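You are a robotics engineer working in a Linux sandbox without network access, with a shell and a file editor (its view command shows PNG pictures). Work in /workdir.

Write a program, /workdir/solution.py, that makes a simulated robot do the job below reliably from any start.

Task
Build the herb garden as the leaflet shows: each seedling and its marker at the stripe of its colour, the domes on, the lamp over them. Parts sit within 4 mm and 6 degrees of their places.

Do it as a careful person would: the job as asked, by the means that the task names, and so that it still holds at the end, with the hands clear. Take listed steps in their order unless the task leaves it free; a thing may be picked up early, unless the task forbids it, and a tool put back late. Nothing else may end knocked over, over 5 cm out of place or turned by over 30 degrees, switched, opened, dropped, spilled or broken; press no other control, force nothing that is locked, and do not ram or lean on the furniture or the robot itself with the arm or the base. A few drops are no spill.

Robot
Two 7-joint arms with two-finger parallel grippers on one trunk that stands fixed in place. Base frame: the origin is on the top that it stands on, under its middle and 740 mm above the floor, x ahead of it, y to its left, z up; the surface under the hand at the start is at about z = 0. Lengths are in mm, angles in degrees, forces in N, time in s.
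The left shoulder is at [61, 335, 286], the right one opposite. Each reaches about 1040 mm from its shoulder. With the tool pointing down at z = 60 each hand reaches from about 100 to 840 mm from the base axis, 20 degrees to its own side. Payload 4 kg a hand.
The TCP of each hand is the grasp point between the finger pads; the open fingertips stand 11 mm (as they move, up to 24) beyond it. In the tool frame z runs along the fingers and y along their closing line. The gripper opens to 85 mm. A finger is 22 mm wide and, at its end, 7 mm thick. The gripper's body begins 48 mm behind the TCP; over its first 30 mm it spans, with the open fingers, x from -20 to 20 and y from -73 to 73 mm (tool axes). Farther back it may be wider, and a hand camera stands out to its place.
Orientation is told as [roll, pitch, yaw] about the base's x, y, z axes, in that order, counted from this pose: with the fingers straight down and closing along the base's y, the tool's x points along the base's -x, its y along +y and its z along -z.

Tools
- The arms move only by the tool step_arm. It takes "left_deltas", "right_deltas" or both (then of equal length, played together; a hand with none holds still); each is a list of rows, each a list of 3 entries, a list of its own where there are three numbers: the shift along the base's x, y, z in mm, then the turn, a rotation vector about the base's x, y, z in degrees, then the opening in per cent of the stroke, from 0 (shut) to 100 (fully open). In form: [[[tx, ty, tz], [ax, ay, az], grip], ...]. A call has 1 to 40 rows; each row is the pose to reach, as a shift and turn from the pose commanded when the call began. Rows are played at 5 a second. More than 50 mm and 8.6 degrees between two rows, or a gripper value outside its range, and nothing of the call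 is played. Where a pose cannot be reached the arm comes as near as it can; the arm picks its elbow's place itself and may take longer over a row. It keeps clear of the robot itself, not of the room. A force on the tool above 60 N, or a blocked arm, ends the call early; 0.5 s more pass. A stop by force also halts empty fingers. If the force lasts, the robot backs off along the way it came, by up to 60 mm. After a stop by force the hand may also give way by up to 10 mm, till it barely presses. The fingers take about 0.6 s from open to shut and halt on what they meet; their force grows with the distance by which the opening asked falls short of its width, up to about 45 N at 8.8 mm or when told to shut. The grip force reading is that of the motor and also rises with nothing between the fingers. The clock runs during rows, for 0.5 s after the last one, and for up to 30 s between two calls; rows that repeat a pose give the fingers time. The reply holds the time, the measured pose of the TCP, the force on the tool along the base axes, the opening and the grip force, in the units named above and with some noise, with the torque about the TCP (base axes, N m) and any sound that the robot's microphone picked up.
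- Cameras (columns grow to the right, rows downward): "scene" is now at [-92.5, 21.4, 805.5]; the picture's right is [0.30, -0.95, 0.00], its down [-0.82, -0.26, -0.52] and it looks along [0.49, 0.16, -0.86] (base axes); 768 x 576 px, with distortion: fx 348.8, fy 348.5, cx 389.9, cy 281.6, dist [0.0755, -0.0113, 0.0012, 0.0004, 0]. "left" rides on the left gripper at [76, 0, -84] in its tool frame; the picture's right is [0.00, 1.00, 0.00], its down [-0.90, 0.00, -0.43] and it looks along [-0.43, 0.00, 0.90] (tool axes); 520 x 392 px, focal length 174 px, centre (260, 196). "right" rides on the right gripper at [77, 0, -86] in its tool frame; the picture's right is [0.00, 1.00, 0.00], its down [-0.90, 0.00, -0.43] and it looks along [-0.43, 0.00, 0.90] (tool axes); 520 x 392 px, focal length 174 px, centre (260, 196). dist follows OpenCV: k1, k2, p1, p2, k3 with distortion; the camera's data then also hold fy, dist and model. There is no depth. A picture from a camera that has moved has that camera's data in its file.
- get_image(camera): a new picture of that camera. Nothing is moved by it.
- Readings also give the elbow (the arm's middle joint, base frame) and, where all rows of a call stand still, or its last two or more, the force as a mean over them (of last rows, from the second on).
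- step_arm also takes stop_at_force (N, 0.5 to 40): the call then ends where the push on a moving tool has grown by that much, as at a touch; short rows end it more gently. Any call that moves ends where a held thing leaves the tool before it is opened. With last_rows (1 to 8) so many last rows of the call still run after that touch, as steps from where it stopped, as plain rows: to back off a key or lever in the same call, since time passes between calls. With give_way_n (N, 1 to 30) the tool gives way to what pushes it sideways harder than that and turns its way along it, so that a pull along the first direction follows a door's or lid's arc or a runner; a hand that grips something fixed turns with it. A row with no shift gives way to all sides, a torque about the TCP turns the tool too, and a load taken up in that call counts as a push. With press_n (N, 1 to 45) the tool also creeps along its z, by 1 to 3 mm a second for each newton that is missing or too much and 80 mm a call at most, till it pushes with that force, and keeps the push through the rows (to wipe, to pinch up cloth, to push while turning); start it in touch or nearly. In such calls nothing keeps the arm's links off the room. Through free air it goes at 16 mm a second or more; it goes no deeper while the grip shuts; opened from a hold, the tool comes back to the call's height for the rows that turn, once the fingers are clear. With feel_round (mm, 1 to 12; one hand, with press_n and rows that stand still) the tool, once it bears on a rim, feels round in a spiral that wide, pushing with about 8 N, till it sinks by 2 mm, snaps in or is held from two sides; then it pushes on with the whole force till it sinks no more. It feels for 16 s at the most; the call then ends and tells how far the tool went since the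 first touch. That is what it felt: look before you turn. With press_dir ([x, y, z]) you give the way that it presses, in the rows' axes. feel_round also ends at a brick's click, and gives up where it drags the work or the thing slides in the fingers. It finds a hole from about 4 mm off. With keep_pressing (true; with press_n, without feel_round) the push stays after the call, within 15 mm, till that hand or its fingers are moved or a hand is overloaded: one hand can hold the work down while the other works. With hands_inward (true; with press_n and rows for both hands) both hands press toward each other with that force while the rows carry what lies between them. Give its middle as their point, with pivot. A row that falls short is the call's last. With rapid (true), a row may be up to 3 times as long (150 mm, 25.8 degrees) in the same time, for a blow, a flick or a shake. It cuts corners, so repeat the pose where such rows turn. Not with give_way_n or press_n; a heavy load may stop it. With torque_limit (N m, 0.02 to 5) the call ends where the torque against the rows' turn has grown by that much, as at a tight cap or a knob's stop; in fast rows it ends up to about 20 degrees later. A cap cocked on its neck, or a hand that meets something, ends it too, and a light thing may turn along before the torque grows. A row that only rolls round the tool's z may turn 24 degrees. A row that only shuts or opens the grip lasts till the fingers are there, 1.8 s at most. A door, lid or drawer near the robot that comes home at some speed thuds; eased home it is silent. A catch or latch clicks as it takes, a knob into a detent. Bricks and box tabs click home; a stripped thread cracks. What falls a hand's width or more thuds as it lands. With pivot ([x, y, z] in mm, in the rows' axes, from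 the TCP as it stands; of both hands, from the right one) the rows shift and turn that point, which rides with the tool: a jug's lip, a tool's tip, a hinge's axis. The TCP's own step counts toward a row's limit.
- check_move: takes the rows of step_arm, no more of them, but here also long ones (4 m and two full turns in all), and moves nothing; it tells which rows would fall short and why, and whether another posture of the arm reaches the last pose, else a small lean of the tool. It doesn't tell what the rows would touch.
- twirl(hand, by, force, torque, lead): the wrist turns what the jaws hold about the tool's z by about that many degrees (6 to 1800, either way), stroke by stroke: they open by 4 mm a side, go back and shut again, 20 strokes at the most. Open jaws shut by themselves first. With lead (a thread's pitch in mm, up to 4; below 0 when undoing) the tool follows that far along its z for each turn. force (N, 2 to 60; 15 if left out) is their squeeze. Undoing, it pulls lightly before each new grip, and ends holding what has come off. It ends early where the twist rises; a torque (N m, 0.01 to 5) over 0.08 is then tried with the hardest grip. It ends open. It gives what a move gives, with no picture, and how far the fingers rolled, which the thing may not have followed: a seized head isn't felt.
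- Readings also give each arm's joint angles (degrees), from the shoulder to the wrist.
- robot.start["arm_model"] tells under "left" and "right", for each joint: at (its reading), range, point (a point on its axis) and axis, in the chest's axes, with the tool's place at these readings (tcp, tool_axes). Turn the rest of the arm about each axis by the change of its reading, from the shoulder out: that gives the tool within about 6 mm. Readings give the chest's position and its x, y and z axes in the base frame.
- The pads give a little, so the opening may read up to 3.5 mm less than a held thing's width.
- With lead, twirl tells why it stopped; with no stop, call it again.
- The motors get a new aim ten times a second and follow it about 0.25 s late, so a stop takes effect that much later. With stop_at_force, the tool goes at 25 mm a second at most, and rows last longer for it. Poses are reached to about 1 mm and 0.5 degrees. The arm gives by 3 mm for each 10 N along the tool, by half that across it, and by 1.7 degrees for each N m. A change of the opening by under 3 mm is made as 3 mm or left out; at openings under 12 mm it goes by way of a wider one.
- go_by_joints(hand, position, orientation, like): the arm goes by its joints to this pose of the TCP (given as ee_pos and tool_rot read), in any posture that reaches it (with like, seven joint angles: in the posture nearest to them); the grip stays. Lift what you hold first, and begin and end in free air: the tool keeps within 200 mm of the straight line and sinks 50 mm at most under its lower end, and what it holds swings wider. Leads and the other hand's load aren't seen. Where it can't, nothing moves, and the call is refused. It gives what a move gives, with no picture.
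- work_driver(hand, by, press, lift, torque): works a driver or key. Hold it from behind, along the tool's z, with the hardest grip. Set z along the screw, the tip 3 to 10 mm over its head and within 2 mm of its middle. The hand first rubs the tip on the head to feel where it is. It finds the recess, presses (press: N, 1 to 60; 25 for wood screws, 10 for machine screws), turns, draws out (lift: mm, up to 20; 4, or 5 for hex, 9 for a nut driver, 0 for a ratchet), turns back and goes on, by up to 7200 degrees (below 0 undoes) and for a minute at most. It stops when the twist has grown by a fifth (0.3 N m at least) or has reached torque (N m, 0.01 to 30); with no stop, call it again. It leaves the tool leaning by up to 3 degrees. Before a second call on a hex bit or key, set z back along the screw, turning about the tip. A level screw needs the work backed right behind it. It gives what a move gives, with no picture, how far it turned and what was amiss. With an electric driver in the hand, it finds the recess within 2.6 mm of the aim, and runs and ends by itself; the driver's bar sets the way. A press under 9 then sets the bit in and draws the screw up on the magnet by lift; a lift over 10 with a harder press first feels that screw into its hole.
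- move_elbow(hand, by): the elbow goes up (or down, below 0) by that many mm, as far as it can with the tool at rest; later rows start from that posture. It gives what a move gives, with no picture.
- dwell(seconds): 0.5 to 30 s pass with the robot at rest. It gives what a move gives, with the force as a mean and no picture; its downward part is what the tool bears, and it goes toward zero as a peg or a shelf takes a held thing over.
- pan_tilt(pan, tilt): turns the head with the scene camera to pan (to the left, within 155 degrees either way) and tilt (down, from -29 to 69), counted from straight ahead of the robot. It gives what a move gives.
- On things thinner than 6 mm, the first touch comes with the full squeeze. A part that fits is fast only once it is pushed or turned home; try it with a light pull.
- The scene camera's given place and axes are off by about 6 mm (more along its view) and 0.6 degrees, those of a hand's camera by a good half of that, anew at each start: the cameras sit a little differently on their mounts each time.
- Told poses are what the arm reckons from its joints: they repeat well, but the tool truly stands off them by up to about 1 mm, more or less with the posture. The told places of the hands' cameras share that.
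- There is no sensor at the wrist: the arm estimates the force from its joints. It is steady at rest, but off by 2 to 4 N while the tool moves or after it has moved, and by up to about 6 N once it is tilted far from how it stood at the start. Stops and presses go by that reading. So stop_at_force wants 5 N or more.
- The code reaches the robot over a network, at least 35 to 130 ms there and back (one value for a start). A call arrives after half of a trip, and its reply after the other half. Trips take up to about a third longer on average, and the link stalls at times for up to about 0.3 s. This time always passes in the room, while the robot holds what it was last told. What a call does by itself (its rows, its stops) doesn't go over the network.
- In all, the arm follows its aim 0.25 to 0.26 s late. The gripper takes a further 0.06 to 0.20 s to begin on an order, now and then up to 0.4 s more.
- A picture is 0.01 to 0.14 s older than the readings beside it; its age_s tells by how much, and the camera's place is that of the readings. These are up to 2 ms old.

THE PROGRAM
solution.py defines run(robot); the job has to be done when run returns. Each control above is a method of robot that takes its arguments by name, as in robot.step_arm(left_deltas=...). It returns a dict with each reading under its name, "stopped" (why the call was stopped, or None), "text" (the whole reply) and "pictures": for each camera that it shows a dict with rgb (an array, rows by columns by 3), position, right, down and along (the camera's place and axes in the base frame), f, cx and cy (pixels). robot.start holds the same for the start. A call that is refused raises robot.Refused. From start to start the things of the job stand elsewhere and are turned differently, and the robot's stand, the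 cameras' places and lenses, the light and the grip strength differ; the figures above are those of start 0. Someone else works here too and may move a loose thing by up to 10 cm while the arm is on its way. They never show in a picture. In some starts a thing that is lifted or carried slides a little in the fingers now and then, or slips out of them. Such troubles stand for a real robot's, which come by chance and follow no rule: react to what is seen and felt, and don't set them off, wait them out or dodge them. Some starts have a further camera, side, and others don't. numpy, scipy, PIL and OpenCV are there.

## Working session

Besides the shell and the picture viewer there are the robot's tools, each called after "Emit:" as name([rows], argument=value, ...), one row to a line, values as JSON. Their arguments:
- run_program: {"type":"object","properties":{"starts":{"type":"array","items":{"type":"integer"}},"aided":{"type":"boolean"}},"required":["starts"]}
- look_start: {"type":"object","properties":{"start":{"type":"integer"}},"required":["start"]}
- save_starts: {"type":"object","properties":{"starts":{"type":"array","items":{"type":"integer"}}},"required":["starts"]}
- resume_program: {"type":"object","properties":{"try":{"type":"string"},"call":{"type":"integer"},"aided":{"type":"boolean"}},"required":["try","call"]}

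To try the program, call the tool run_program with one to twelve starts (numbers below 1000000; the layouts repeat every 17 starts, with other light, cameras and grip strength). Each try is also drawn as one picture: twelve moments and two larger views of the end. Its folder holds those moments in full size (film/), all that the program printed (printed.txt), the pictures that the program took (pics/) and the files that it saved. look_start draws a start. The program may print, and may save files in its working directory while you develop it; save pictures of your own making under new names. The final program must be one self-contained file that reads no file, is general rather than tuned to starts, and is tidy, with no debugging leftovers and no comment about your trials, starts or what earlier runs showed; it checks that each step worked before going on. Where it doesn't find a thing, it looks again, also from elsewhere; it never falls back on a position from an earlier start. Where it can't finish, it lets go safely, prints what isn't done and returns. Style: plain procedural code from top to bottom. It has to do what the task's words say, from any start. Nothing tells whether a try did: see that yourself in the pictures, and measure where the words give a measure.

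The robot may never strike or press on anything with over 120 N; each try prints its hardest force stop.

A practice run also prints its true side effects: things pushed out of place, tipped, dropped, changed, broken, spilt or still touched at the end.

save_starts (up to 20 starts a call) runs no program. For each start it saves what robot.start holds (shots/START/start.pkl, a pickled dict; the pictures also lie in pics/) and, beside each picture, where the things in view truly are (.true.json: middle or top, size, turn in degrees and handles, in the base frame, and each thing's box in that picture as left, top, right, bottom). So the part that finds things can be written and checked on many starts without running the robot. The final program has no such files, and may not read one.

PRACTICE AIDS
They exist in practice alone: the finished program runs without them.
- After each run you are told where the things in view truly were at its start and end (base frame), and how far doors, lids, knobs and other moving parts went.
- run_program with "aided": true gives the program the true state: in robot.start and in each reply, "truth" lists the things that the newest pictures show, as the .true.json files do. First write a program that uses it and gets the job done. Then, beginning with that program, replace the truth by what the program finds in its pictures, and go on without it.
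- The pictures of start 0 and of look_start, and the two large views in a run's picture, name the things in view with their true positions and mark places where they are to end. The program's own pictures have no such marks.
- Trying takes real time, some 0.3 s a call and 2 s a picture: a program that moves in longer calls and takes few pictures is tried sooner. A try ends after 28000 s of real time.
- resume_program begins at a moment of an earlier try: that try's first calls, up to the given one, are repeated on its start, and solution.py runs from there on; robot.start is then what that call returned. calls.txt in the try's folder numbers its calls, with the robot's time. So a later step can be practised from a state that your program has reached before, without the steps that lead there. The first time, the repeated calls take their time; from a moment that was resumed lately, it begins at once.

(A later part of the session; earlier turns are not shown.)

```bash
cd /workdir && cat src/d_motion.py; cat tmp/hook.py; cat tmp/ed.py
```

```text
# ---------------------------------------------------------------- where the parts are

def relocate(name, T):
    """Give a part a new pose; whatever sits on it goes along."""
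    change = T @ inverse(parts[name]["pose"])
    for other, part in parts.items():
        if part["on"] == name:
            relocate(other, change @ part["pose"])
    parts[name]["pose"] = T


def root(name):
    """The lowest part of the stack that a part belongs to."""
    return root(parts[name]["on"]) if parts[name]["on"] in parts else name


def load(hand):
    return next((name for name, part in parts.items() if part["on"] == hand), None)


def held(hand):
    """The pose of a hand's load in its tool frame."""
    return inverse(state["tool"][hand]) @ parts[load(hand)]["pose"]


# ---------------------------------------------------------------- room round the arms

def partner(hand):
    return HANDS[1 - HANDS.index(hand)]


def room(points, names):
    """How far each point is from the table, the walls, the clutter and those of these parts that rest."""
    distance = np.minimum(points[:, 2], clutter_distance(points))
    x, y, z = np.ascontiguousarray(points.T)
    for part in (parts[name] for name in names if parts[name]["on"] not in HANDS):
        corners = apply(part["pose"], corners_of(part["model"]))
        low, high = corners.min(0) - 45, corners.max(0) + 45
        close = np.flatnonzero((x > low[0]) & (x < high[0]) & (y > low[1]) & (y < high[1]) & (z < high[2]))
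        local = apply(inverse(part["pose"]), points[close])
        for piece in solids(part["model"]) if len(close) else ():
            gaps = (piece["planes"][:, :3] @ local.T + piece["planes"][:, 3:]).max(0)
            distance[close] = np.minimum(distance[close], gaps)
    return np.minimum(distance, -off_table(points, walls=True))


def arm_points(hand, T):
    """Points along the upper arm, the forearm and the hand, ending at the camera."""
    joints = [SHOULDER[hand], *posture(hand, T)[1:], T[..., :3, 3] - 30 * T[..., :3, 2]]
    links = [a + share * (b - a) for a, b in zip(joints, joints[1:]) for share in (0.25, 0.5, 0.75, 1.)]
    return np.stack(links + [T[..., :3, :] @ [60., 0., -110., 1.]], -2)


@functools.cache
def hand_points(width):
    """Points on the hand in the tool frame, and the room that each of them needs."""
    pads, links = finger_spans(width)
    groups = [(skin(pads, 8), 0.), (skin(links, 14), 3.), (skin(HAND_BODY, 20), 9.)]
    return np.vstack([np.c_[points, np.full(len(points), need)] for points, need in groups])


def margins(hand, poses, width, cargo=(), obstacles=parts, other=None):
    """For each tool pose, the room to spare at many points of the hand, its cargo and the arm.

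    other: the pose of the other tool, if that is not at rest.
    """
    other = state["rest"][partner(hand)] if other is None else other
    points = np.vstack([hand_points(width), np.pad(np.reshape(cargo, (-1, 3)), ((0, 0), (0, 1)))])
    spare = room(np.vstack([apply(T, points[:, :3]) for T in poses]), obstacles).reshape(len(poses), -1) - points[:, 3]
    whole, shoulder = arm_points(hand, np.array(poses)), SHOULDER[partner(hand)]
    arms, folded = whole[:, 3:].reshape(-1, 3), norm(whole[:, -2:, None] - whole[:, None, :2]).min(2) - 125
    rival = np.vstack([arm_points(partner(hand), other), shoulder, shoulder - [0., 0., 100.]])
    around = np.minimum(clutter_distance(arms), -off_table(arms, walls=True)).reshape(len(poses), -1)[:, :7] - 65
    apart = np.minimum(norm(arms[:, None] - rival).min(1) - 140, norm(arms[:, :2]) - 85).reshape(len(poses), -1)
    return np.hstack([spare, around, apart, folded])


def choose_rest(hand):
    """Give an arm the free resting pose that lies farthest out on its own side."""
    for azimuth in range(50, -1, -5):
        state["rest"][hand] = from_polar(hand, [SIDE[hand] * azimuth, 290., 340., SIDE[hand] * -60., 0., 0.])
        if margins(hand, [state["rest"][hand]], STROKE).min() > 10:
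            return


def cargo_points(name):
    """Points on the edges of a part, in its own frame."""
    return np.vstack([piece["corners"] if piece["edges"] is None else piece["edges"][:, :3]
                      for piece in parts[name]["model"]])


# ---------------------------------------------------------------- moving

RADII = ((0, 999), (300, 400), (480, 999), (0, 240))    # bounds on the wrist's radius round the shoulder


def take_readings(reply):
    """Note where the tools are. The aim, from which rows count, is drawn toward the measured pose."""
    state["reply"] = reply
    for hand in HANDS:
        T = pose(*reply[hand + "_ee_pos"], *reply[hand + "_tool_rot"][::-1]) @ TOLD_DOWN
        if load(hand):
            relocate(load(hand), T @ held(hand))
        error = difference(state["aim"].get(hand, T), T)
        state["tool"][hand], state["aim"][hand] = T, displaced(T, -0.7 * error * (norm(error) < 2.))


def width_of(hand):
    return state["reply"][hand + "_grip_width"]


def holds(hand, force=1.3):
    return state["reply"][hand + "_gripper_force"] > force and width_of(hand) > 1.5


def mark_lost(name):
    parts[name].update(on=None, lost=True)


def follow(hand, poses, **options):
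    """Lead the tool through these poses; returns why it was stopped, if it was."""
    while poses:
        steps = [difference(state["aim"][hand], T).tolist() for T in poses[:40]]
        rows, done = [[step[:3], step[3:], state["grip"][hand]] for step in steps], len(steps)
        state["aim"][hand] = poses[done - 1]
        take_readings(state["robot"].step_arm(**{hand + "_deltas": rows}, **options))
        stopped = state["reply"]["stopped"]
        if load(hand) and not holds(hand):
            mark_lost(load(hand))
            raise RuntimeError("it has slipped out of the fingers")
        if stopped and "left the tool" not in stopped:
            return stopped
        if stopped:     # the fingers still hold what they should
            done = 1 + np.argmin([norm(difference(state["tool"][hand], T)) for T in poses[:done]])
        poses = poses[done:]
    return None


def spaced(path, step, turn):
    """Poses along a path from 0 to 1, at most step and turn apart."""
    fine = [path(u) for u in np.linspace(0., 1., 9)]
    gaps = np.array([difference(A, B) for A, B in zip(fine, fine[1:])])
    count = int(8 * max(norm(gaps[:, :3]).max() / step, norm(gaps[:, 3:]).max() / turn)) + 1
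    return [path(k / count) for k in range(1, count + 1)]


def line(A, B, step):
    return spaced(lambda u: displaced(A, u * difference(A, B)), step, min(step, 7.))


def slide(hand, goal, step=30., **options):
    return follow(hand, line(state["aim"][hand], goal, step), **options)


def creep(hand, goal, step=5., force=10.):
    """Go straight to a pose slowly, stopping at a touch."""
    return slide(hand, goal, step, stop_at_force=force)


def set_grip(hand, width):
    state["grip"][hand] = float(np.clip(100 * width / STROKE, 0., 100.))
    follow(hand, [state["aim"][hand]] * 2)


def routes(hand, start, goal, width=STROKE, cargo=(), obstacles=parts, other=None):
    """Free ways between two poses, each roomier than the last: up, round the shoulder and down."""
    given = margins(hand, [start, goal], width, cargo, obstacles, other).min(0) - 3
    a, b, most = to_polar(hand, start), to_polar(hand, goal), 0.
    for height, radii in itertools.product(np.arange(max(a[2], b[2]), 520., 35.), RADII):
        reach = np.sqrt(715 ** 2 - (height + 24) ** 2)
        vias = [np.r_[p[0], min(np.clip(p[1], *radii), reach), height, p[3:]] for p in (a, b)]
        poses = []
        for p, q in zip([a] + vias, vias + [b]):
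            if norm(q - p) > 0.5:
                poses += spaced(lambda u: from_polar(hand, p + u * (q - p)), 36. if len(cargo) else 44., 7.5)
                poses.append(poses[-1])
        poses = poses[:-1] or [goal]
        if strain(hand, np.array(poses)).max() < 100 + strain(hand, start):
            spare = margins(hand, poses, width, cargo, obstacles, other).min(0)
            tightest = spare[spare < given].min(initial=20.)
            if tightest > most + 2:
                most = tightest
                yield poses
            if most >= 18:
                return


def cargo_of(hand):
    """Points on a hand's load in its tool frame."""
    return apply(held(hand), cargo_points(load(hand))) if load(hand) else ()


def way_to(hand, goal):
    """The best route of a hand as it now stands, with its load; None if there is none."""
    width = width_of(hand) if load(hand) else state["grip"][hand] * STROKE / 100
    other = state["tool"][partner(hand)]
    return [None, *routes(hand, state["tool"][hand], goal, width, cargo_of(hand), parts, other)][-1]


def go_by_joints(hand, goal):
    orientation = Rotation.from_matrix((goal @ TOLD_DOWN)[:3, :3]).as_euler("xyz", degrees=True)
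    take_readings(state["robot"].go_by_joints(hand=hand, position=goal[:3, 3].tolist(),
                                              orientation=orientation.tolist(), like=posture(hand, goal)[0].tolist()))


def elbow_astray(hand, inward, outward):
    """Whether the elbow has wandered from the top of its circle by more than this."""
    drift = np.array(state["reply"][hand + "_elbow"]) - posture(hand, state["tool"][hand])[1]
    return norm(drift) > inward or drift[1] * SIDE[hand] > outward


def retrace(hand, poses):
    """Go back along a route from its pose that lies nearest to the tool."""
    reached = np.argmin([norm(difference(state["tool"][hand], T)) for T in poses])
    follow(hand, line(state["aim"][hand], poses[reached], 20.) + poses[:reached][::-1])


def go(hand, goal):
    """Follow a free route in short stretches, so that the elbow cannot swing out toward a wall unnoticed."""
    wound_up = rests(hand) and abs(state["reply"][hand + "_joint angles"][2]) > 55
    if (wound_up or elbow_astray(hand, 100., 45.)) and not load(hand) and rests(partner(hand)):
        high = raised(state["tool"][hand], max(0., 280. - state["tool"][hand][2, 3]))
        if strain(hand, high) < 100 and margins(hand, [high], STROKE).min() > 40:
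            slide(hand, high, 44.)
            go_by_joints(hand, high)
    poses = way_to(hand, goal)
    if poses is None and goal is not state["rest"][hand]:
        retire(hand)
        poses = way_to(hand, goal)
    if poses is None:
        raise RuntimeError(f"no free way for the {hand} hand")
    start = state["aim"][hand]
    for stretch in np.array_split(poses, 1 + len(poses) // 11):
        stopped = follow(hand, list(stretch))
        if stopped or norm(difference(state["tool"][hand], stretch[-1])[:3]) > 10:
            retrace(hand, [start] + poses)
            raise RuntimeError(f"the {hand} hand did not arrive: {stopped or 'it is held up'}")
        if elbow_astray(hand, 170., 70.):
            take_readings(state["robot"].move_elbow(hand=hand, by=150.))


def rests(hand):
    return norm(difference(state["tool"][hand], state["rest"][hand])) < 15


def retire(hand):
    if not rests(hand):
        go(hand, state["rest"][hand])


def travel(hand, goal):
    """Take a hand through free air to a pose, once the other one is at rest."""
    retire(partner(hand))
    go(hand, goal)


def snapshot(hand):
    """Take a picture. Where the tool is told to be from its camera is averaged over all pictures."""
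    picture = state["robot"].get_image(camera=hand)["pictures"][hand]
    state["offsets"][hand].append(inverse(told_camera(picture)) @ state["tool"][hand])
    last = state["offsets"][hand][-1]
    state["tool_in_camera"][hand] = displaced(last, np.median([difference(last, T) for T in state["offsets"][hand]], 0))
    view = make_view(hand, picture, width_of(hand))
    carve(view)
    return view


# ======== development hook
import pickle, time, base64, zlib, traceback
import builtins
def print(*a):
    with open('log.txt', 'a') as f: builtins.print(*a, file=f)
    t = str(a[0])
    if not t.startswith((' ', '==')) or t.startswith('== end'): builtins.print(' '.join(map(str, a))[-260:])
LOG = dict(calls=0, t0=time.time(), pics=0, truth=None)
def snap_state():
    return dict(state={k: (np.packbits(v) if k in ('free', 'bare') else v) for k, v in state.items() if k not in ('robot', 'clutter', 'reply')},
                reply={k: v for k, v in state['reply'].items() if k not in ('pictures', 'truth')},
                parts={n: {k: v for k, v in p.items() if k not in ('sightings', 'model')} for n, p in parts.items()})
def load_state(d):
    state.update({k: (np.unpackbits(v)[:len(GRID)].astype(bool) if k in ('free', 'bare') else v) for k, v in d['state'].items()}, clutter=None, reply=d['reply'])
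    parts.clear()
    for n, p in d['parts'].items(): parts[n] = dict(p, model=MODELS[n.rstrip(' 123')])
class Spy:
    def __init__(s, robot): s.r = robot; s.start = robot.start; s.Refused = robot.Refused
    def __getattr__(s, m):
        def f(**k):
            r = getattr(s.r, m)(**k); LOG['calls'] += 1
            if m == 'get_image':
                LOG['pic'] = r['pictures'][k['camera']]; LOG['truth'] = r.get('truth')
                pickle.dump(dict(snap_state(), hand=k['camera'], pic=LOG['pic'], truth=LOG['truth']), open(f"v_{LOG['calls']:04d}.pkl", 'wb'))
                print(f"  #{LOG['calls']} picture {k['camera']}")
            elif m != 'check_move':
                h = k.get('hand') or ('left' if 'left_deltas' in k else 'right')
                print(f"  #{LOG['calls']} {m[:4]} {h[0]} t{r['t']:.0f} n{len(k.get(h + '_deltas', []))} {r[h + '_ee_pos']} {r[h + '_tool_rot']} F{r[h + '_wrist_force']} w{r[h + '_grip_width']} f{r[h + '_gripper_force']} q{np.round(r[h + '_joint angles']).astype(int).tolist()} {(r['stopped'] or '')[:110]}")
            return r
        return f
def logged(fn, show):
    def g(*a, **k):
        t = time.time(); r = fn(*a, **k); show(r, time.time() - t, *a, **k); return r
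    return g
def _rec(r, dt, view, name, spread):
    d = difference(parts[name]['pose'], r['pose'])
    print(f"    rec {name} sp{spread[0]} m{r['merit']:.2f} s{r['support']:.2f} n{r['count']:.0f} d{d.round(1).tolist()}")
recognise = logged(recognise, _rec)
def measure_load(view, f=measure_load):
    h = view['hand']; n = load(h); a = parts[n]['hold']; sup = []
    def spy(*k, f=fit):
        r = f(*k); sup.append(round(r['support'], 2)); return r
    g = globals(); keep = g['fit']; g['fit'] = spy
    try: return f(view)
    finally: g['fit'] = keep; print(f"    held {n} {np.array(sup).tolist()} d{difference(a, held(h)).round(1).tolist()}" + (' SLID' if parts[n]['hold'] is not a else ''))
def plan_move(name, host, seat, f=plan_move):
    t = time.time(); r = h, g, w, gap, stop, via = f(name, host, seat); t -= time.time(); c = choose_grasp(name, parts[name]['pose'], parts[stop]['pose'] @ via, {}); t += time.time()
    print(f"    grasp {name} c{c[0]:.0f} {h} {to_polar(h, parts[name]['pose'] @ g).round().astype(int).tolist()} at {g[:3, 3].round().astype(int).tolist()} w{w:.0f}+{gap:.0f} {time.time() - t:.1f}s" + ('' if via is seat else f" VIA {stop} {via[:3, 3].round().tolist()} {bearing(via[:, 0]):.0f} tilt {tilt(via):.0f}"))
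    return r
def plan_pinch(name, goal, f=plan_pinch):
    t = time.time(); r = f(name, goal)
    if r is None: print(f'    grasp {name} no pinch'); return r
    c, h, g, w, gap = r
    print(f"    grasp {name} PINCH c{c:.0f} {h} {to_polar(h, parts[name]['pose'] @ g).round().astype(int).tolist()} at {g[:3, 3].round().astype(int).tolist()} w{w:.0f}+{gap:.0f} {time.time() - t:.1f}s"); return r
def plan_drag(name, f=plan_drag):
    t = time.time(); r = f(name)
    print(f"    grasp {name} DRAG", r and f"{r[0]} {to_polar(r[0], r[1]).round().astype(int).tolist()} by {r[2].round().tolist()} lean {180 - tilt(r[1]):.0f}", f"{time.time() - t:.1f}s"); return r
def plan_meeting(name, giver, pinch, span, goal, f=plan_meeting):
    t = time.time(); r = f(name, giver, pinch, span, goal)
    if r is None or not load(giver): return r
    c, offer, g, w, gap = r; T = offer @ held(giver) @ g
    print(f"    grasp {load(giver)} MEET c{c:.0f} at {offer[:3, 3].round().astype(int).tolist()} leans {180 - tilt(offer):.0f} {180 - tilt(T):.0f} own {180 - tilt(g):.0f} q {posture(giver, offer)[0][4:].round().astype(int).tolist()} {posture(partner(giver), T)[0][4:].round().astype(int).tolist()} w{w:.0f}+{gap:.0f} {time.time() - t:.1f}s"); return r
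def press_down(hand, host, seat, f=press_down):
    r = f(hand, host, seat); print('   depth 0', difference(parts[host]['pose'] @ seat, parts[load(hand)]['pose']).round(1), r); return r
def look_past(view, host, f=look_past):
    print('    aside from', state['tool'][view['hand']][:3, 3].round()); r = f(view, host); print('    aside seen', r); return r
def inspect(steps, f=inspect):
    print('== inspect call', LOG['calls']); r = f(steps); RESUME and RESUME['done'].clear(); return r
calibrate = logged(calibrate, lambda r, dt, v: print('    mounts', [difference(np.eye(4), state['mount'][h]).round(2).tolist() for h in HANDS], {n: (p['pose'][:2, 3].round(1).tolist(), round(float(bearing(p['pose'][:, 0])), 1), len(p.get('sightings', []))) for n, p in parts.items()}))
_install, _run, _survey = install, run, survey
def install(name, host, seat):
    if RESUME and name in RESUME['done']: return True
    print(f"== {name} call {LOG['calls']} t {state['reply']['t']:.0f} wall {time.time() - LOG['t0']:.0f}")
    pickle.dump(dict(snap_state(), done=list(LOG['done']), herbs=LOG['herbs'], calls=LOG['calls']), open(f"s_{name.replace(' ', '_')}.pkl", 'wb'))
    ok = _install(name, host, seat); LOG['done'].append(name)
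    return ok
def survey():
    if RESUME:
        reply = state['reply']; load_state(RESUME); state.setdefault('aim', {}); take_readings(reply); LOG['done'] = list(RESUME['done']); LOG['herbs'] = RESUME['herbs']; LOG['calls'] = RESUME['calls']
    else:
        LOG['done'] = []; LOG['herbs'] = _survey()
    return LOG['herbs']
def begin(robot, _begin=begin):
    if RESUME:
        state.update(robot=robot, reply=robot.start); return
    _begin(robot)
def run(robot):
    try: _run(Spy(robot))
    except Exception: print(traceback.format_exc())
    print(f"== end t {state['reply']['t']:.0f} wall {time.time() - LOG['t0']:.0f}")
def sub(f,a,b):
    f='/workdir/src/'+f if '/' not in f else f
    s=open(f).read(); assert s.count(a)==1,(f,s.count(a),a); open(f,'w').write(s.replace(a,b))
def between(f,a,b,new):
    f='/workdir/src/'+f if '/' not in f else f
    s=open(f).read(); i=s.index(a); j=s.index(b,i) if b else len(s); open(f,'w').write(s[:i]+new+s[j:])
A,B,C,D,E,F='a_frames.py','b_models.py','c_vision.py','d_motion.py','e_survey.py','f_job.py'
```

```bash
cd /workdir && grep -n "== lamp" -A70 runs/035_start262/log.txt | cut -c1-220 | head -130
```

```text
693:== lamp call 418 t 727 wall 1453
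694-    grasp lamp c4 left [-29, 436, 27, -51, 0, 0] at [32, 0, 27] w32+16 0.6s
695-  #419 step l t730 n7 [424.2, 128.3, 317.7] [0.3, -0.2, 107.8] F[-1.8, 0.3, -0.2] w48.0 f0.1 q[20, 16, -11, 86, 3, 79, 40] 
696-  #420 step l t732 n6 [442.9, 120.9, 159.8] [0.2, 0.2, 101.0] F[0.5, 0.7, -0.6] w48.0 f0.0 q[20, 27, -12, 101, 6, 52, 45] 
697-  #421 picture left
698-    rec lamp sp0.8 m0.90 s0.90 n152 d[-0.1, 0.1, -0.1, 0.0, 0.0, -0.0]
699-    rec lamp sp0.8 m0.90 s0.90 n152 d[0.0, 0.0, -0.1, 0.0, 0.0, -0.0]
700-  #422 step l t733 n1 [443.0, 121.1, 160.0] [0.1, 0.3, 100.5] F[0.4, 0.1, -0.8] w48.0 f0.0 q[20, 27, -12, 101, 6, 52, 45] 
701-  #423 step l t739 n26 [442.9, 121.0, 30.8] [-0.2, 0.0, 100.5] F[-1.3, 0.5, 0.8] w48.0 f0.1 q[23, 40, -8, 108, 10, 32, 42] 
702-  #424 picture left
703-    rec lamp sp0.8 m0.87 s0.87 n27 d[1.0, 0.2, -0.3, -0.0, 0.0, -0.1]
704-  #425 step l t740 n2 [443.7, 121.9, 27.1] [-0.2, 0.0, 100.5] F[-0.2, 0.9, 1.3] w48.0 f0.1 q[23, 41, -7, 108, 10, 31, 42] 
705-  #426 step l t741 n2 [443.6, 121.9, 27.3] [-0.2, 0.0, 100.5] F[-0.2, 1.0, 2.0] w32.0 f43.4 q[23, 41, -7, 108, 10, 31, 42] 
706-  #427 step l t743 n6 [443.0, 122.2, 86.5] [-0.2, 0.0, 100.5] F[-0.6, 0.1, -1.1] w32.0 f43.6 q[22, 34, -9, 106, 8, 40, 43] 
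707-  #428 step l t746 n9 [415.9, 138.4, 262.7] [0.0, 0.0, 121.8] F[-2.2, -0.4, -0.1] w32.0 f43.9 q[21, 16, -9, 96, 3, 68, 27] 
708-  #429 step l t748 n9 [336.8, 185.7, 262.9] [-0.2, 0.1, -173.8] F[-2.0, -0.5, -0.8] w32.0 f44.4 q[26, 4, -2, 111, 0, 65, -34] 
709-  #430 step l t750 n8 [265.1, 225.9, 262.4] [0.3, 0.0, -116.4] F[-0.8, -1.3, -0.2] w32.0 f43.7 q[23, -8, -3, 122, 0, 65, -89] 
710-  #431 picture left
711-    held lamp [0.65, 0.76, 0.9] d[-0.5, 0.3, -5.2, -0.0, 2.0, -0.3] SLID
712-    rec deck sp0.8 m0.92 s0.92 n69 d[-0.5, 0.3, -0.0, -0.0, 0.0, -0.0]
713-    rec post sp0.8 m0.91 s0.91 n36 d[-0.4, 0.7, -0.0, -0.3, 0.1, -0.1]
714-    aside from [265. 226. 262.]
715-  #432 step l t752 n6 [342.9, 147.6, 277.1] [0.2, 0.1, -116.1] F[-2.2, -0.1, -1.0] w32.0 f43.8 q[26, 6, -7, 106, 1, 68, -98] 
716-  #433 picture left
717-    held lamp [0.87, 0.83, 0.85] d[0.2, 0.1, -0.3, -0.1, -0.0, -0.2]
718-    rec deck sp0.8 m0.96 s0.96 n138 d[0.2, -0.0, -0.1, -0.0, 0.0, 0.1]
719-    rec post sp0.8 m0.87 s0.87 n48 d[-0.0, 0.6, -0.1, 0.2, 0.1, 0.4]
720-  #434 step l t755 n6 [265.1, 226.4, 262.5] [0.1, 0.1, -116.1] F[-2.0, -1.6, -0.7] w32.0 f43.8 q[22, -8, -4, 122, 0, 65, -90] 
721-    aside seen True
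722-  #435 step l t756 n1 [265.2, 229.4, 244.9] [0.2, -2.1, -116.1] F[-1.2, -0.6, -0.3] w32.0 f44.2 q[21, -7, -2, 125, -3, 62, -86] 
723-  #436 step l t757 n2 [264.8, 229.1, 237.9] [-0.2, -2.4, -116.0] F[-1.4, -0.5, -0.1] w32.0 f44.0 q[21, -6, -2, 126, -3, 60, -85] 
724-  #437 picture left
725-    held lamp [0.9, 0.93, 0.96] d[0.0, 0.1, -0.1, -0.0, 0.0, -0.1]
726-    rec deck sp0.8 m0.91 s0.91 n83 d[-0.1, -0.1, -0.1, -0.0, 0.0, -0.1]
727-    rec post sp0.8 m0.92 s0.92 n32 d[-0.1, -0.2, -0.0, 0.1, -0.1, -0.1]
728-    aside from [265. 229. 238.]
729-  #438 step l t759 n6 [342.5, 151.0, 252.0] [-0.4, -2.2, -116.1] F[-2.6, -1.2, -1.3] w32.0 f43.8 q[25, 8, -6, 109, -2, 64, -94] 
730-  #439 picture left
731-    held lamp [0.87, 0.76, 0.88] d[0.2, 0.0, -0.2, -0.1, 0.0, -0.2]
732-    rec deck sp0.8 m0.98 s0.98 n152 d[0.1, 0.2, 0.0, -0.0, 0.0, 0.1]
733-    rec post sp0.8 m0.85 s0.85 n51 d[-0.0, 0.0, -0.1, -0.1, 0.2, 0.4]
734-  #440 step l t761 n6 [264.3, 229.5, 238.4] [-0.4, -2.2, -116.1] F[-2.8, 0.3, -1.0] w32.0 f44.0 q[20, -6, -2, 126, -3, 61, -85] 
735-    aside seen True
736-  #441 step l t762 n2 [265.5, 229.9, 233.3] [-0.3, -2.2, -116.0] F[-3.0, 0.2, -0.6] w32.0 f43.9 q[20, -5, -2, 126, -3, 59, -85] 
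737-  #442 step l t765 n13 [265.3, 230.0, 215.3] [-0.6, -2.6, -116.1] F[-1.5, -0.3, 0.8] w32.0 f43.8 q[20, -3, -2, 128, -3, 56, -84] stopped in row 10 (left hand): the force on the tool changed by as much as was asked; t
738-   depth 0 [ 0.2  0.   5.2 -0.2  0.5 -0.4] True
739-  #443 step l t766 n6 [264.5, 230.0, 236.6] [-0.3, -2.1, -115.6] F[-2.8, -0.8, -1.5] w32.0 f44.2 q[20, -6, -3, 126, -3, 60, -86] 
740-  #444 picture left
741-    held lamp [0.87, 0.96, 0.88] d[-0.1, 0.0, -0.1, -0.0, 0.0, -0.1]
742-    rec deck sp0.8 m0.96 s0.96 n84 d[-0.0, -0.1, 0.1, -0.0, -0.0, -0.1]
743-    rec post sp0.8 m0.84 s0.84 n26 d[0.0, -0.2, 0.0, 0.1, -0.1, -0.1]
744-    aside from [264. 230. 237.]
745-  #445 step l t769 n6 [342.0, 151.5, 251.2] [-0.2, -2.3, -115.7] F[-2.1, 1.4, -0.9] w32.0 f43.8 q[24, 8, -7, 110, -2, 63, -94] 
746-  #446 picture left
747-    held lamp [0.95, 0.95, 0.93] d[0.2, 0.0, -0.2, -0.0, 0.1, -0.1]
748-    rec deck sp0.8 m0.96 s0.96 n153 d[0.0, 0.2, 0.0, 0.0, 0.0, 0.1]
749-    rec post sp0.8 m0.87 s0.87 n51 d[-0.0, 0.2, -0.1, -0.0, 0.0, 0.3]
750-  #447 step l t771 n6 [264.4, 230.7, 236.2] [-0.3, -2.3, -115.6] F[-1.9, -0.4, -1.6] w32.0 f43.8 q[18, -6, -4, 126, -3, 60, -85] 
751-    aside seen True
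752-  #448 step l t772 n2 [265.1, 230.0, 233.9] [0.1, -1.8, -115.7] F[-1.7, 0.0, -1.7] w32.0 f43.6 q[19, -6, -4, 126, -3, 59, -86] 
753-  #449 step l t774 n13 [264.5, 230.2, 215.8] [-0.3, -2.0, -115.2] F[-2.2, -0.2, 0.7] w32.0 f43.7 q[19, -4, -4, 129, -3, 55, -86] stopped in row 10 (left hand): the force on the tool changed by as much as was asked; t
754-   depth 0 [-0.3 -0.1  5.1  0.2  0.1  0.2] True
755-  #450 step l t776 n6 [264.9, 230.2, 237.4] [0.0, -1.8, -115.2] F[-2.2, -1.1, -1.3] w32.0 f44.5 q[18, -6, -4, 126, -3, 60, -86] 
756-  #451 picture left
757-    held lamp [0.85, 1.0, 0.79] d[0.2, 0.1, 0.0, 0.0, 0.1, -0.1]
758-    rec deck sp0.8 m0.92 s0.92 n81 d[-0.1, -0.2, -0.0, -0.0, -0.0, -0.0]
759-    rec post sp0.8 m0.85 s0.85 n29 d[-0.1, -0.0, -0.0, 0.1, -0.2, -0.1]
760-    aside from [265. 230. 237.]
761-  #452 step l t778 n6 [342.6, 152.3, 252.2] [-0.1, -1.8, -115.3] F[-2.3, -0.8, 0.0] w32.0 f43.7 q[23, 8, -8, 109, -1, 63, -96] 
762-  #453 picture left
763-    held lamp [0.93, 0.89, 0.94] d[0.2, 0.1, 0.0, 0.0, 0.0, -0.0]
```

```bash
cd /workdir && sed -n 763,900p runs/035_start262/log.txt | cut -c1-175 | grep -v "rec deck\|aside seen"
```

```text
    held lamp [0.93, 0.89, 0.94] d[0.2, 0.1, 0.0, 0.0, 0.0, -0.0]
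    rec post sp0.8 m0.86 s0.86 n51 d[0.0, 0.1, -0.1, -0.0, 0.2, 0.4]
  #454 step l t781 n6 [264.4, 230.5, 237.7] [-0.1, -1.8, -115.2] F[-2.8, 0.4, 0.6] w32.0 f44.2 q[18, -6, -5, 126, -3, 60, -86] 
  #455 step l t782 n2 [265.1, 230.4, 233.0] [0.0, -1.8, -115.2] F[-1.9, 0.0, 0.0] w32.0 f42.8 q[18, -6, -5, 126, -3, 59, -86] 
  #456 step l t784 n13 [264.8, 230.3, 222.0] [-0.2, -3.0, -114.9] F[-1.8, 0.2, 0.7] w32.0 f44.0 q[17, -4, -4, 128, -4, 57, -84] stopped in row 8 (left hand): the force on the 
   depth 0 [-0.3 -0.6 11.9 -0.8  0.5 -0. ] True
  #457 step l t785 n4 [265.0, 229.9, 237.1] [0.1, -2.3, -114.8] F[-3.4, -0.9, -0.6] w32.0 f43.4 q[17, -6, -5, 126, -3, 60, -86] 
  #458 picture left
    held lamp [0.88, 0.88, 0.87] d[-0.2, 0.4, -0.1, 0.1, 0.1, -0.1]
    rec post sp0.8 m0.85 s0.85 n32 d[0.0, -0.3, -0.0, 0.2, -0.1, -0.2]
    aside from [265. 230. 237.]
  #459 step l t787 n6 [341.0, 153.6, 250.7] [-2.5, -1.7, -115.1] F[-7.3, 2.5, 2.7] w33.1 f43.7 q[22, 9, -9, 108, 0, 66, -96] 
  #460 picture left
    held lamp [0.93, 0.85, 0.98] d[-0.1, 0.5, 0.2, 0.1, 0.1, -0.0]
  #461 step l t790 n6 [274.2, 228.2, 251.6] [3.7, -3.5, -114.6] F[4.7, 1.3, 24.0] w32.0 f42.7 q[15, -8, -4, 125, -5, 60, -82] 
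  #462 step l t792 n5 [334.0, 154.3, 236.9] [-3.7, -1.1, -115.1] F[-2.6, 0.3, -0.7] w32.0 f43.7 q[22, 10, -10, 110, 0, 64, -98] 
lamp: the left hand did not arrive: it is held up
  #463 step l t794 n6 [333.2, 155.1, 298.1] [-3.8, -1.4, -115.1] F[-1.5, -1.2, -1.8] w32.0 f44.1 q[22, 7, -10, 102, -1, 76, -96] 
  #464 step l t797 n11 [349.1, 141.6, 298.1] [-2.3, -1.7, 163.3] F[-2.2, 0.2, 0.6] w32.0 f43.5 q[18, 9, -19, 99, 4, 75, -21] 
  #465 step l t800 n11 [356.3, 110.8, 298.4] [-0.5, -2.1, 81.6] F[-1.5, 0.9, -1.4] w32.0 f43.8 q[14, 12, -30, 97, 8, 74, 53] 
  #466 step l t802 n10 [356.6, 96.1, 159.6] [-0.1, -2.3, 44.9] F[-2.9, 0.3, 0.3] w32.0 f44.0 q[16, 24, -32, 112, 20, 50, 76] 
  #467 picture left
    held lamp [0.77, 0.93, 0.86] d[0.1, -0.2, -0.3, -0.1, -0.0, -0.1]
  #468 step l t803 n1 [356.2, 97.2, 148.9] [-0.1, -2.3, 44.4] F[-3.1, 0.2, 0.4] w32.0 f43.8 q[16, 25, -32, 113, 21, 48, 76] 
  #469 step l t806 n25 [356.8, 96.7, 122.6] [-0.2, -2.0, 44.4] F[-1.3, 0.9, 1.5] w32.0 f43.7 q[17, 28, -30, 115, 23, 43, 74] stopped in row 8 (left hand): the force on the too
lamp: it met something above its place
  #470 step l t807 n21 [356.8, 96.6, 120.4] [-0.2, -2.0, 44.4] F[-1.5, 0.9, 0.3] w32.0 f43.5 q[17, 28, -30, 115, 23, 43, 74] stopped in row 3 (left hand): the force on the too
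  #471 step l t808 n2 [356.4, 97.3, 120.5] [-0.2, -2.0, 44.4] F[-0.6, 0.4, 0.5] w42.1 f0.1 q[17, 28, -30, 115, 23, 43, 74] 
  #472 step l t810 n7 [356.2, 96.7, 191.3] [-0.2, -2.0, 44.4] F[-3.3, -1.4, -1.0] w42.1 f0.1 q[13, 21, -35, 109, 17, 55, 80] 
  #473 step l t812 n3 [356.0, 96.9, 280.1] [-0.1, -2.2, 44.4] F[-3.1, 0.2, 0.3] w85.0 f0.1 q[10, 14, -37, 98, 11, 70, 85] 
  #474 go_b l t814 n0 [355.7, 97.1, 279.9] [-0.1, -2.1, 44.4] F[-3.2, -0.6, 1.0] w85.0 f0.1 q[38, 11, -2, 99, 3, 69, 95] 
  #475 step l t816 n4 [361.1, 102.8, 226.8] [-0.2, 0.2, 40.0] F[0.0, -0.3, -0.1] w85.0 f0.0 q[35, 14, -2, 106, 0, 60, 103] 
  #476 picture left
  #477 step l t820 n8 [427.3, 67.3, 227.0] [0.2, 0.0, 97.4] F[-1.3, 0.9, 0.4] w85.0 f0.2 q[43, 24, 10, 92, -5, 65, 52] 
  #478 step l t822 n8 [477.4, 42.0, 207.9] [-0.1, -0.2, 139.8] F[-2.4, -1.0, 1.4] w85.0 f0.1 q[47, 32, 20, 83, -12, 67, 15] 
  #479 picture left
    grasp lamp c4 left [-39, 453, 28, -82, 0, 0] at [32, 0, 27] w32+16 0.4s
  #480 step l t828 n7 [436.3, 42.9, 207.6] [-0.2, -0.1, 88.5] F[-0.4, -0.1, -0.1] w48.0 f0.1 q[42, 27, 6, 90, -3, 63, 57] 
  #481 step l t830 n7 [412.4, 45.1, 159.0] [-0.1, 0.0, 59.4] F[-1.8, -0.5, 1.2] w48.0 f0.0 q[39, 28, 0, 98, 0, 53, 82] 
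  #482 picture left
    rec lamp sp0.8 m0.91 s0.91 n152 d[-0.2, 0.3, -0.0, 0.0, -0.0, 0.0]
    rec lamp sp0.8 m0.91 s0.91 n152 d[-0.0, 0.0, -0.0, 0.0, 0.0, 0.0]
  #483 step l t831 n1 [412.4, 45.1, 159.8] [-0.2, 0.0, 59.4] F[-1.9, -0.6, 1.3] w48.0 f0.1 q[39, 28, 0, 98, 0, 53, 82] 
  #484 step l t837 n26 [411.8, 45.9, 31.4] [-0.1, 0.0, 59.4] F[-2.8, 0.4, 1.3] w48.0 f0.0 q[39, 41, 0, 105, 0, 34, 82] 
  #485 picture left
    rec lamp sp0.8 m0.86 s0.86 n27 d[0.6, -0.1, -0.4, 0.0, 0.0, -0.2]
  #486 step l t838 n2 [412.4, 45.4, 26.7] [-0.1, 0.0, 59.4] F[-2.6, 1.5, -0.1] w48.0 f0.0 q[39, 42, 0, 105, 0, 33, 82] 
  #487 step l t840 n2 [412.6, 45.3, 27.1] [0.1, 0.4, 59.4] F[-1.0, 1.1, -0.3] w32.0 f44.1 q[38, 42, 0, 105, 0, 33, 82] 
  #488 step l t842 n6 [412.5, 45.2, 87.1] [0.3, 0.2, 59.4] F[-2.2, 0.6, -0.5] w32.0 f44.2 q[39, 35, 0, 102, -1, 42, 83] 
  #489 step l t845 n11 [395.0, 77.9, 261.8] [0.0, 0.2, 95.1] F[-0.2, 1.0, -1.4] w32.0 f43.5 q[42, 17, 8, 94, -3, 68, 51] 
  #490 step l t847 n11 [352.5, 148.2, 261.1] [0.3, 0.6, 175.3] F[-0.9, 0.2, -0.5] w32.0 f43.6 q[48, 7, 18, 108, -3, 64, -24] 
  #491 step l t850 n10 [300.7, 207.2, 261.8] [-0.1, 0.4, -112.1] F[-1.1, 1.0, -0.3] w32.0 f43.7 q[48, -2, 20, 118, 1, 65, -96] 
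  #492 picture left
    held lamp [0.85, 0.82, 0.89] d[-0.9, -0.2, -0.4, -0.1, 0.3, -0.3]
    rec post sp0.8 m0.12 s0.12 n27 d[-0.1, 0.1, -0.0, -0.2, -0.1, -0.0]
    aside from [301. 207. 262.]
  #493 step l t852 n6 [378.3, 128.7, 276.6] [-0.2, 0.5, -112.3] F[-2.9, -0.6, -0.2] w32.0 f43.9 q[52, 12, 23, 100, -4, 70, -95] 
  #494 picture left
    held lamp [0.72, 0.84, 1.0] d[-0.8, 0.3, -5.9, -0.0, -0.2, -0.2] SLID
    rec post sp0.8 m0.20 s0.20 n48 d[-0.1, 0.3, 0.0, -1.6, -0.2, 0.0]
  #495 step l t854 n6 [300.7, 206.9, 261.6] [-0.2, 0.6, -111.8] F[-1.2, -0.5, 2.0] w32.0 f44.0 q[51, -2, 22, 118, 2, 65, -97] 
  #496 step l t855 n1 [300.7, 207.6, 246.2] [0.2, 1.1, -112.3] F[-2.4, -1.8, 0.4] w32.0 f43.8 q[51, -2, 22, 120, 2, 61, -97] 
  #497 step l t856 n2 [301.8, 207.8, 237.8] [-0.1, 0.8, -112.3] F[-1.4, -0.4, 0.4] w32.0 f43.7 q[50, 0, 23, 121, 1, 60, -96] 
  #498 picture left
    held lamp [0.78, 0.83, 0.92] d[-0.1, -0.1, 0.2, -0.0, 0.5, -0.0]
    rec post sp0.8 m0.15 s0.15 n24 d[-0.2, 0.2, -0.0, -0.3, -0.2, -0.0]
    aside from [302. 208. 238.]
  #499 step l t858 n6 [379.7, 129.4, 253.0] [-0.3, 0.8, -112.3] F[-2.5, 2.2, -0.8] w32.0 f43.9 q[52, 13, 24, 103, -5, 66, -94] 
  #500 picture left
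    held lamp [0.82, 0.79, 1.0] d[0.0, -0.0, 0.2, -0.0, 0.5, -0.1]
    rec post sp0.8 m0.19 s0.19 n51 d[0.0, 0.4, -0.0, -1.3, 0.0, 0.0]
  #501 step l t861 n6 [301.5, 207.5, 238.1] [-0.2, 0.7, -112.3] F[-2.3, 0.9, 0.0] w32.0 f43.4 q[52, -1, 24, 121, 1, 60, -96] 
  #502 step l t862 n2 [301.3, 207.8, 234.0] [0.3, 0.4, -112.3] F[-2.2, 1.3, -0.8] w32.0 f43.4 q[51, -1, 24, 122, 1, 59, -95] 
  #503 step l t865 n13 [301.1, 207.4, 203.1] [-0.1, 0.1, -112.3] F[-1.9, 0.6, -0.5] w32.0 f43.8 q[50, 3, 25, 126, -1, 52, -92] 
   depth 0 [-0.4 -0.1 -7.9 -0.2  0.1  0. ] False
  #504 step l t867 n9 [301.3, 207.2, 238.4] [0.0, 0.1, -112.4] F[-3.3, 0.4, -1.8] w32.0 f43.3 q[51, -1, 24, 121, 0, 60, -95] 
  #505 picture left
    held lamp [0.82, 0.75, 0.73] d[-0.1, -0.0, 0.1, -0.0, 0.4, -0.1]
    rec post sp0.8 m0.18 s0.18 n24 d[0.0, -0.1, -0.0, 0.1, 0.1, -0.0]
    aside from [301. 207. 238.]
  #506 step l t870 n6 [379.4, 129.3, 252.7] [-0.1, 0.1, -112.4] F[-1.2, 0.6, -1.5] w32.0 f43.3 q[50, 13, 22, 103, -5, 65, -94] 
  #507 picture left
    held lamp [0.82, 0.72, 0.86] d[0.0, -0.0, 0.1, -0.0, 0.5, -0.1]
    rec post sp0.8 m0.16 s0.16 n50 d[0.1, 0.0, -0.0, 0.2, 0.3, 0.1]
  #508 step l t872 n6 [300.9, 207.1, 238.4] [-0.1, 0.1, -112.3] F[-1.5, 0.6, -0.5] w32.0 f43.5 q[49, -1, 22, 121, 0, 60, -95] 
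  #509 step l t873 n2 [301.6, 207.9, 233.8] [-0.1, 0.1, -112.3] F[-1.7, 0.2, -0.3] w32.0 f43.4 q[49, 0, 22, 122, 0, 59, -94] 
  #510 step l t876 n13 [301.9, 207.4, 203.0] [0.0, 0.1, -112.3] F[-0.8, 1.1, 0.3] w32.0 f43.9 q[48, 3, 22, 125, -1, 52, -93] 
   depth 0 [ 0.4 -0.3 -7.9 -0.2 -0.   0. ] False
  #511 step l t878 n9 [301.5, 208.0, 238.4] [-0.4, 0.4, -112.3] F[-2.4, 1.0, -0.3] w32.0 f44.1 q[48, 0, 21, 121, 1, 60, -95] 
  #512 picture left
    held lamp [0.86, 0.86, 0.8] d[-0.1, -0.1, 0.2, -0.0, 0.5, -0.0]
    rec post sp0.8 m0.16 s0.16 n24 d[0.1, -0.2, -0.0, 0.2, 0.1, -0.0]
    aside from [302. 208. 238.]
  #513 step l t880 n6 [379.8, 129.5, 252.6] [-0.5, 0.5, -112.3] F[-2.8, 0.0, -0.4] w32.0 f43.5 q[52, 14, 25, 103, -6, 66, -93] 
  #514 picture left
    held lamp [0.79, 0.73, 0.71] d[0.0, 0.1, -0.1, 0.0, -0.1, -0.0]
    rec post sp0.8 m0.21 s0.21 n51 d[0.1, 0.4, -0.0, -1.6, 0.3, 0.0]
  #515 step l t883 n6 [301.6, 208.1, 238.2] [-0.2, 0.3, -112.2] F[-2.5, 0.8, -0.4] w32.0 f43.7 q[52, -1, 25, 121, 1, 60, -95] 
  #516 step l t884 n2 [301.3, 208.0, 233.8] [0.1, 0.7, -112.3] F[-2.8, 0.7, 0.3] w32.0 f43.7 q[52, 0, 25, 122, 1, 59, -96] 
  #517 step l t887 n13 [301.9, 207.1, 202.6] [0.1, 0.7, -112.3] F[-2.1, -0.7, 0.0] w32.0 f43.5 q[51, 3, 25, 126, 0, 52, -94] 
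   depth 0 [ 0.3 -0.5 -8.3 -0.2 -0.1 -0.1] False
  #518 step l t889 n9 [302.1, 207.3, 237.8] [-0.2, 1.1, -112.3] F[-2.1, 0.0, -1.0] w32.0 f43.6 q[51, 0, 24, 121, 1, 60, -96] 
  #519 picture left
    held lamp [0.66, 0.72, 1.0] d[-0.4, -0.1, 1.2, 0.0, 1.2, 0.1] SLID
    rec post sp0.8 m0.25 s0.25 n23 d[0.1, -0.2, -0.0, 0.3, 0.2, -0.0]
    aside from [302. 207. 238.]
```

```bash
cd /workdir && grep -h "SLID" runs/03[2-5]*/log.txt | awk '{$1="";print}' | sort | cut -c1-120 | head -90; grep -n "lamp" src/b_models.py; sed -n '/^def lamp/,/^def /p' src/b_models.py
```

```text
 basil marker [0.62, 0.8, 0.82] d[0.4, 0.2, -0.5, 0.1, 1.3, 0.0] SLID
 deck [0.58, 0.59, 0.94] d[-0.9, 0.3, 6.9, -0.9, -7.9, 0.1] SLID
 dome 1 [0.65, 0.89, 0.61] d[-0.4, -0.1, 6.7, 0.0, 0.3, -0.0] SLID
 dome 1 [0.72, 0.82, 0.89] d[0.5, 0.0, 0.5, -0.0, 2.2, 0.0] SLID
 dome 2 [0.71, 0.77, 0.87] d[-0.3, -0.0, -0.4, -0.2, -2.2, -0.0] SLID
 dome 2 [0.72, 0.97, 0.96] d[-0.0, -0.1, -3.9, 0.0, -0.0, -0.0] SLID
 dome 3 [0.39, 1.0, 1.0] d[0.7, 0.2, 6.4, 0.1, 0.1, -0.0] SLID
 dome 3 [0.49, 0.69, 0.78] d[-0.5, -0.0, 3.2, 0.0, 1.0, -0.0] SLID
 dome 3 [0.67, 0.94, 0.93] d[-1.0, 0.0, 4.0, -0.0, 1.1, 0.0] SLID
 dome 3 [0.71, 0.7, 0.92] d[3.1, -0.5, -6.4, 0.2, 6.6, -0.1] SLID
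 lamp [0.44, 0.41, 0.72] d[0.4, 0.1, 0.6, -0.0, 4.7, -0.1] SLID
 lamp [0.56, 0.95, 0.95] d[0.2, -0.5, 2.2, -0.1, 0.2, 0.2] SLID
 lamp [0.6, 0.91, 0.68] d[-0.5, 0.4, -2.2, 0.2, 0.0, 0.1] SLID
 lamp [0.61, 0.81, 0.55] d[1.3, -0.8, 8.0, 0.1, 3.2, 0.3] SLID
 lamp [0.61, 0.85, 0.67] d[0.4, 0.2, -0.1, 0.0, 1.5, -0.1] SLID
 lamp [0.64, 0.62, 0.8] d[1.5, 0.4, -2.6, -0.0, 7.5, -0.2] SLID
 lamp [0.64, 0.64, 1.0] d[-0.2, -0.0, -0.7, 0.0, -1.7, 0.0] SLID
 lamp [0.64, 0.72, 1.0] d[-0.2, -0.1, 0.2, 0.0, 2.4, 0.1] SLID
 lamp [0.64, 0.81, 0.83] d[-0.2, 0.1, 3.8, 0.1, 0.5, -0.0] SLID
 lamp [0.65, 0.76, 0.9] d[-0.5, 0.3, -5.2, -0.0, 2.0, -0.3] SLID
 lamp [0.65, 0.85, 0.87] d[0.6, -0.1, -0.5, 0.2, 1.0, 0.0] SLID
 lamp [0.66, 0.72, 1.0] d[-0.4, -0.1, 1.2, 0.0, 1.2, 0.1] SLID
 lamp [0.66, 0.96, 0.79] d[-0.5, -0.3, 3.8, 0.0, 1.0, 0.1] SLID
 lamp [0.67, 0.66, 0.84] d[-2.1, -0.6, 0.2, -0.2, -5.6, -0.0] SLID
 lamp [0.67, 0.83, 0.64] d[0.7, 0.7, -3.8, 0.0, 0.1, -0.2] SLID
 lamp [0.67, 0.97, 1.0] d[-0.5, 0.1, 0.2, -0.1, 0.7, -0.2] SLID
 lamp [0.68, 0.72, 0.89] d[0.5, 0.1, -0.4, 0.1, 3.0, -0.1] SLID
 lamp [0.69, 0.96, 0.65] d[-0.4, 0.0, 0.8, -0.0, 0.9, -0.1] SLID
 lamp [0.71, 0.77, 1.0] d[0.4, 0.0, 1.2, -0.0, 3.8, -0.0] SLID
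 lamp [0.71, 0.98, 0.98] d[0.1, 0.1, -0.0, -0.1, 0.2, -0.0] SLID
 lamp [0.71, 1.0, 0.86] d[-1.0, 0.1, -6.0, -0.0, 0.2, -0.2] SLID
 lamp [0.72, 0.74, 1.0] d[0.2, -0.0, -0.3, 0.0, -1.1, 0.1] SLID
 lamp [0.72, 0.84, 1.0] d[-0.8, 0.3, -5.9, -0.0, -0.2, -0.2] SLID
 lamp [0.73, 0.88, 0.79] d[1.0, 0.1, -0.1, -0.0, 1.4, 0.1] SLID
 post [0.73, 0.86, 0.89] d[-1.8, -0.1, 4.9, 0.2, 1.8, -0.0] SLID
 thyme marker [0.45, 0.87, 0.87] d[6.5, 0.5, 5.3, -0.1, -0.0, 0.0] SLID
 thyme marker [0.61, 0.74, 0.79] d[7.6, 0.6, 0.7, -0.1, 2.8, 0.2] SLID
134:    "lamp": [box((-110, 110), (-16, 16), (0, 25), "green", 3.5),
```

```bash
cd /workdir && grep -H "held lamp.*SLID" runs/03[2-5]*/log.txt | grep -v start262 | cut -c1-140; echo; for f in $(grep -l "held lamp.*SLID" runs/03[2-5]*/log.txt | grep -v start262); do echo $f; sed -n '/== lamp/,$p' $f | grep "held lamp\|depth 0\|^lamp" | cut -c1-100; done; sed -n 125,140p src/b_models.py; grep -H "depth 0.*False" runs/03[2-5]*/log.txt | grep -v start262 | cut -c1-120
```

```text
runs/032_start231/log.txt:    held lamp [0.69, 0.96, 0.65] d[-0.4, 0.0, 0.8, -0.0, 0.9, -0.1] SLID
runs/032_start231/log.txt:    held lamp [0.71, 0.98, 0.98] d[0.1, 0.1, -0.0, -0.1, 0.2, -0.0] SLID
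runs/032_start241/log.txt:    held lamp [0.67, 0.97, 1.0] d[-0.5, 0.1, 0.2, -0.1, 0.7, -0.2] SLID
runs/034_start257/log.txt:    held lamp [0.6, 0.91, 0.68] d[-0.5, 0.4, -2.2, 0.2, 0.0, 0.1] SLID
runs/034_start257/log.txt:    held lamp [0.56, 0.95, 0.95] d[0.2, -0.5, 2.2, -0.1, 0.2, 0.2] SLID

runs/032_start231/log.txt
    held lamp [0.69, 0.96, 0.65] d[-0.4, 0.0, 0.8, -0.0, 0.9, -0.1] SLID
    held lamp [0.91, 0.89, 0.89] d[0.3, 0.0, -0.1, -0.0, 0.3, -0.1]
    held lamp [0.71, 0.98, 0.98] d[0.1, 0.1, -0.0, -0.1, 0.2, -0.0] SLID
    held lamp [0.94, 0.94, 0.91] d[0.2, 0.1, -0.1, -0.0, 0.2, -0.1]
   depth 0 [ 1.2 -0.6 -0.8 -0.  -0.5 -0. ] True
runs/032_start241/log.txt
    held lamp [0.94, 0.97, 0.82] d[-0.6, 0.2, 0.2, -0.1, 0.4, -0.2]
    held lamp [0.94, 0.97, 1.0] d[-0.6, 0.1, 0.2, -0.1, 0.6, -0.2]
    held lamp [0.67, 0.97, 1.0] d[-0.5, 0.1, 0.2, -0.1, 0.7, -0.2] SLID
    held lamp [0.95, 0.97, 1.0] d[0.1, 0.0, 0.0, -0.0, 0.3, -0.1]
   depth 0 [-0.6  0.2 -0.  -0.1  0.2 -0.2] True
runs/034_start257/log.txt
    held lamp [0.85, 0.86, 0.95] d[-0.3, 0.2, 0.1, -0.1, 0.1, 0.0]
    held lamp [0.98, 0.98, 0.98] d[-0.2, -0.1, -0.0, -0.0, 0.0, 0.2]
    held lamp [0.6, 0.91, 0.68] d[-0.5, 0.4, -2.2, 0.2, 0.0, 0.1] SLID
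    held lamp [0.56, 0.95, 0.95] d[0.2, -0.5, 2.2, -0.1, 0.2, 0.2] SLID
   depth 0 [ 0.6 -0.2 -2.  -0.4  0.  -0.2] True
    "deck": [box((-135, 135), (-57.5, 57.5), (0, 6), "white"), round_mark(*RING, 6, 5.6)]
    + [box((x - 3, x + 3), (-51, -21), (6, 22), "white", 1.) for x in (-40, 40)]
    + [round_mark(x, HOLE_Y, 6, 24, "other") for x in STATIONS]
    + [square_mark(x, STRIPE_Y, 6, 34, 10) for x in STATIONS]
    + [square_mark(x, SLOT_Y, 6, 15.2, 4.3) for x in STATIONS],
    "float": [lathe([(12.5, 0), (12.5, 16)], "white"), lathe([(3.5, 16), (3.5, 74)], "orange")],
    "pot": [lathe([(18.7, 0), (23.5, 38)], "clay"), lathe([(28, 38), (28, 41)], "clay"),
            lathe([(23.5, 41), (23.5, 52)], "clay"), round_mark(0, 0, 52, 20)],
    "dome": [lathe([(28.3, 0), (28.3, 44), (26, 51), (22.6, 55), (17, 59)], "clear", rounding=OUTLINE_ONLY)],
    "lamp": [box((-110, 110), (-16, 16), (0, 25), "green", 3.5),
             box((-12.4, 12.4), (14, LAMP_ARM - 12.4), (13, 25), "green"),
             box((-12.4, 12.4), (LAMP_ARM - 12.4, LAMP_ARM + 12.4), (0, 25), "green")],
    "post": [dict(post_model()[0], channels=WOODINESS)],
    "rack": rack_model(),
    "full rack": rack_model() + post_model(RACK_POST, 6.)
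    + [box((x - 16.2, x + 16.2), (-2, 2), (32.4, 58.6)) for x in RACK_SLOTS],
```

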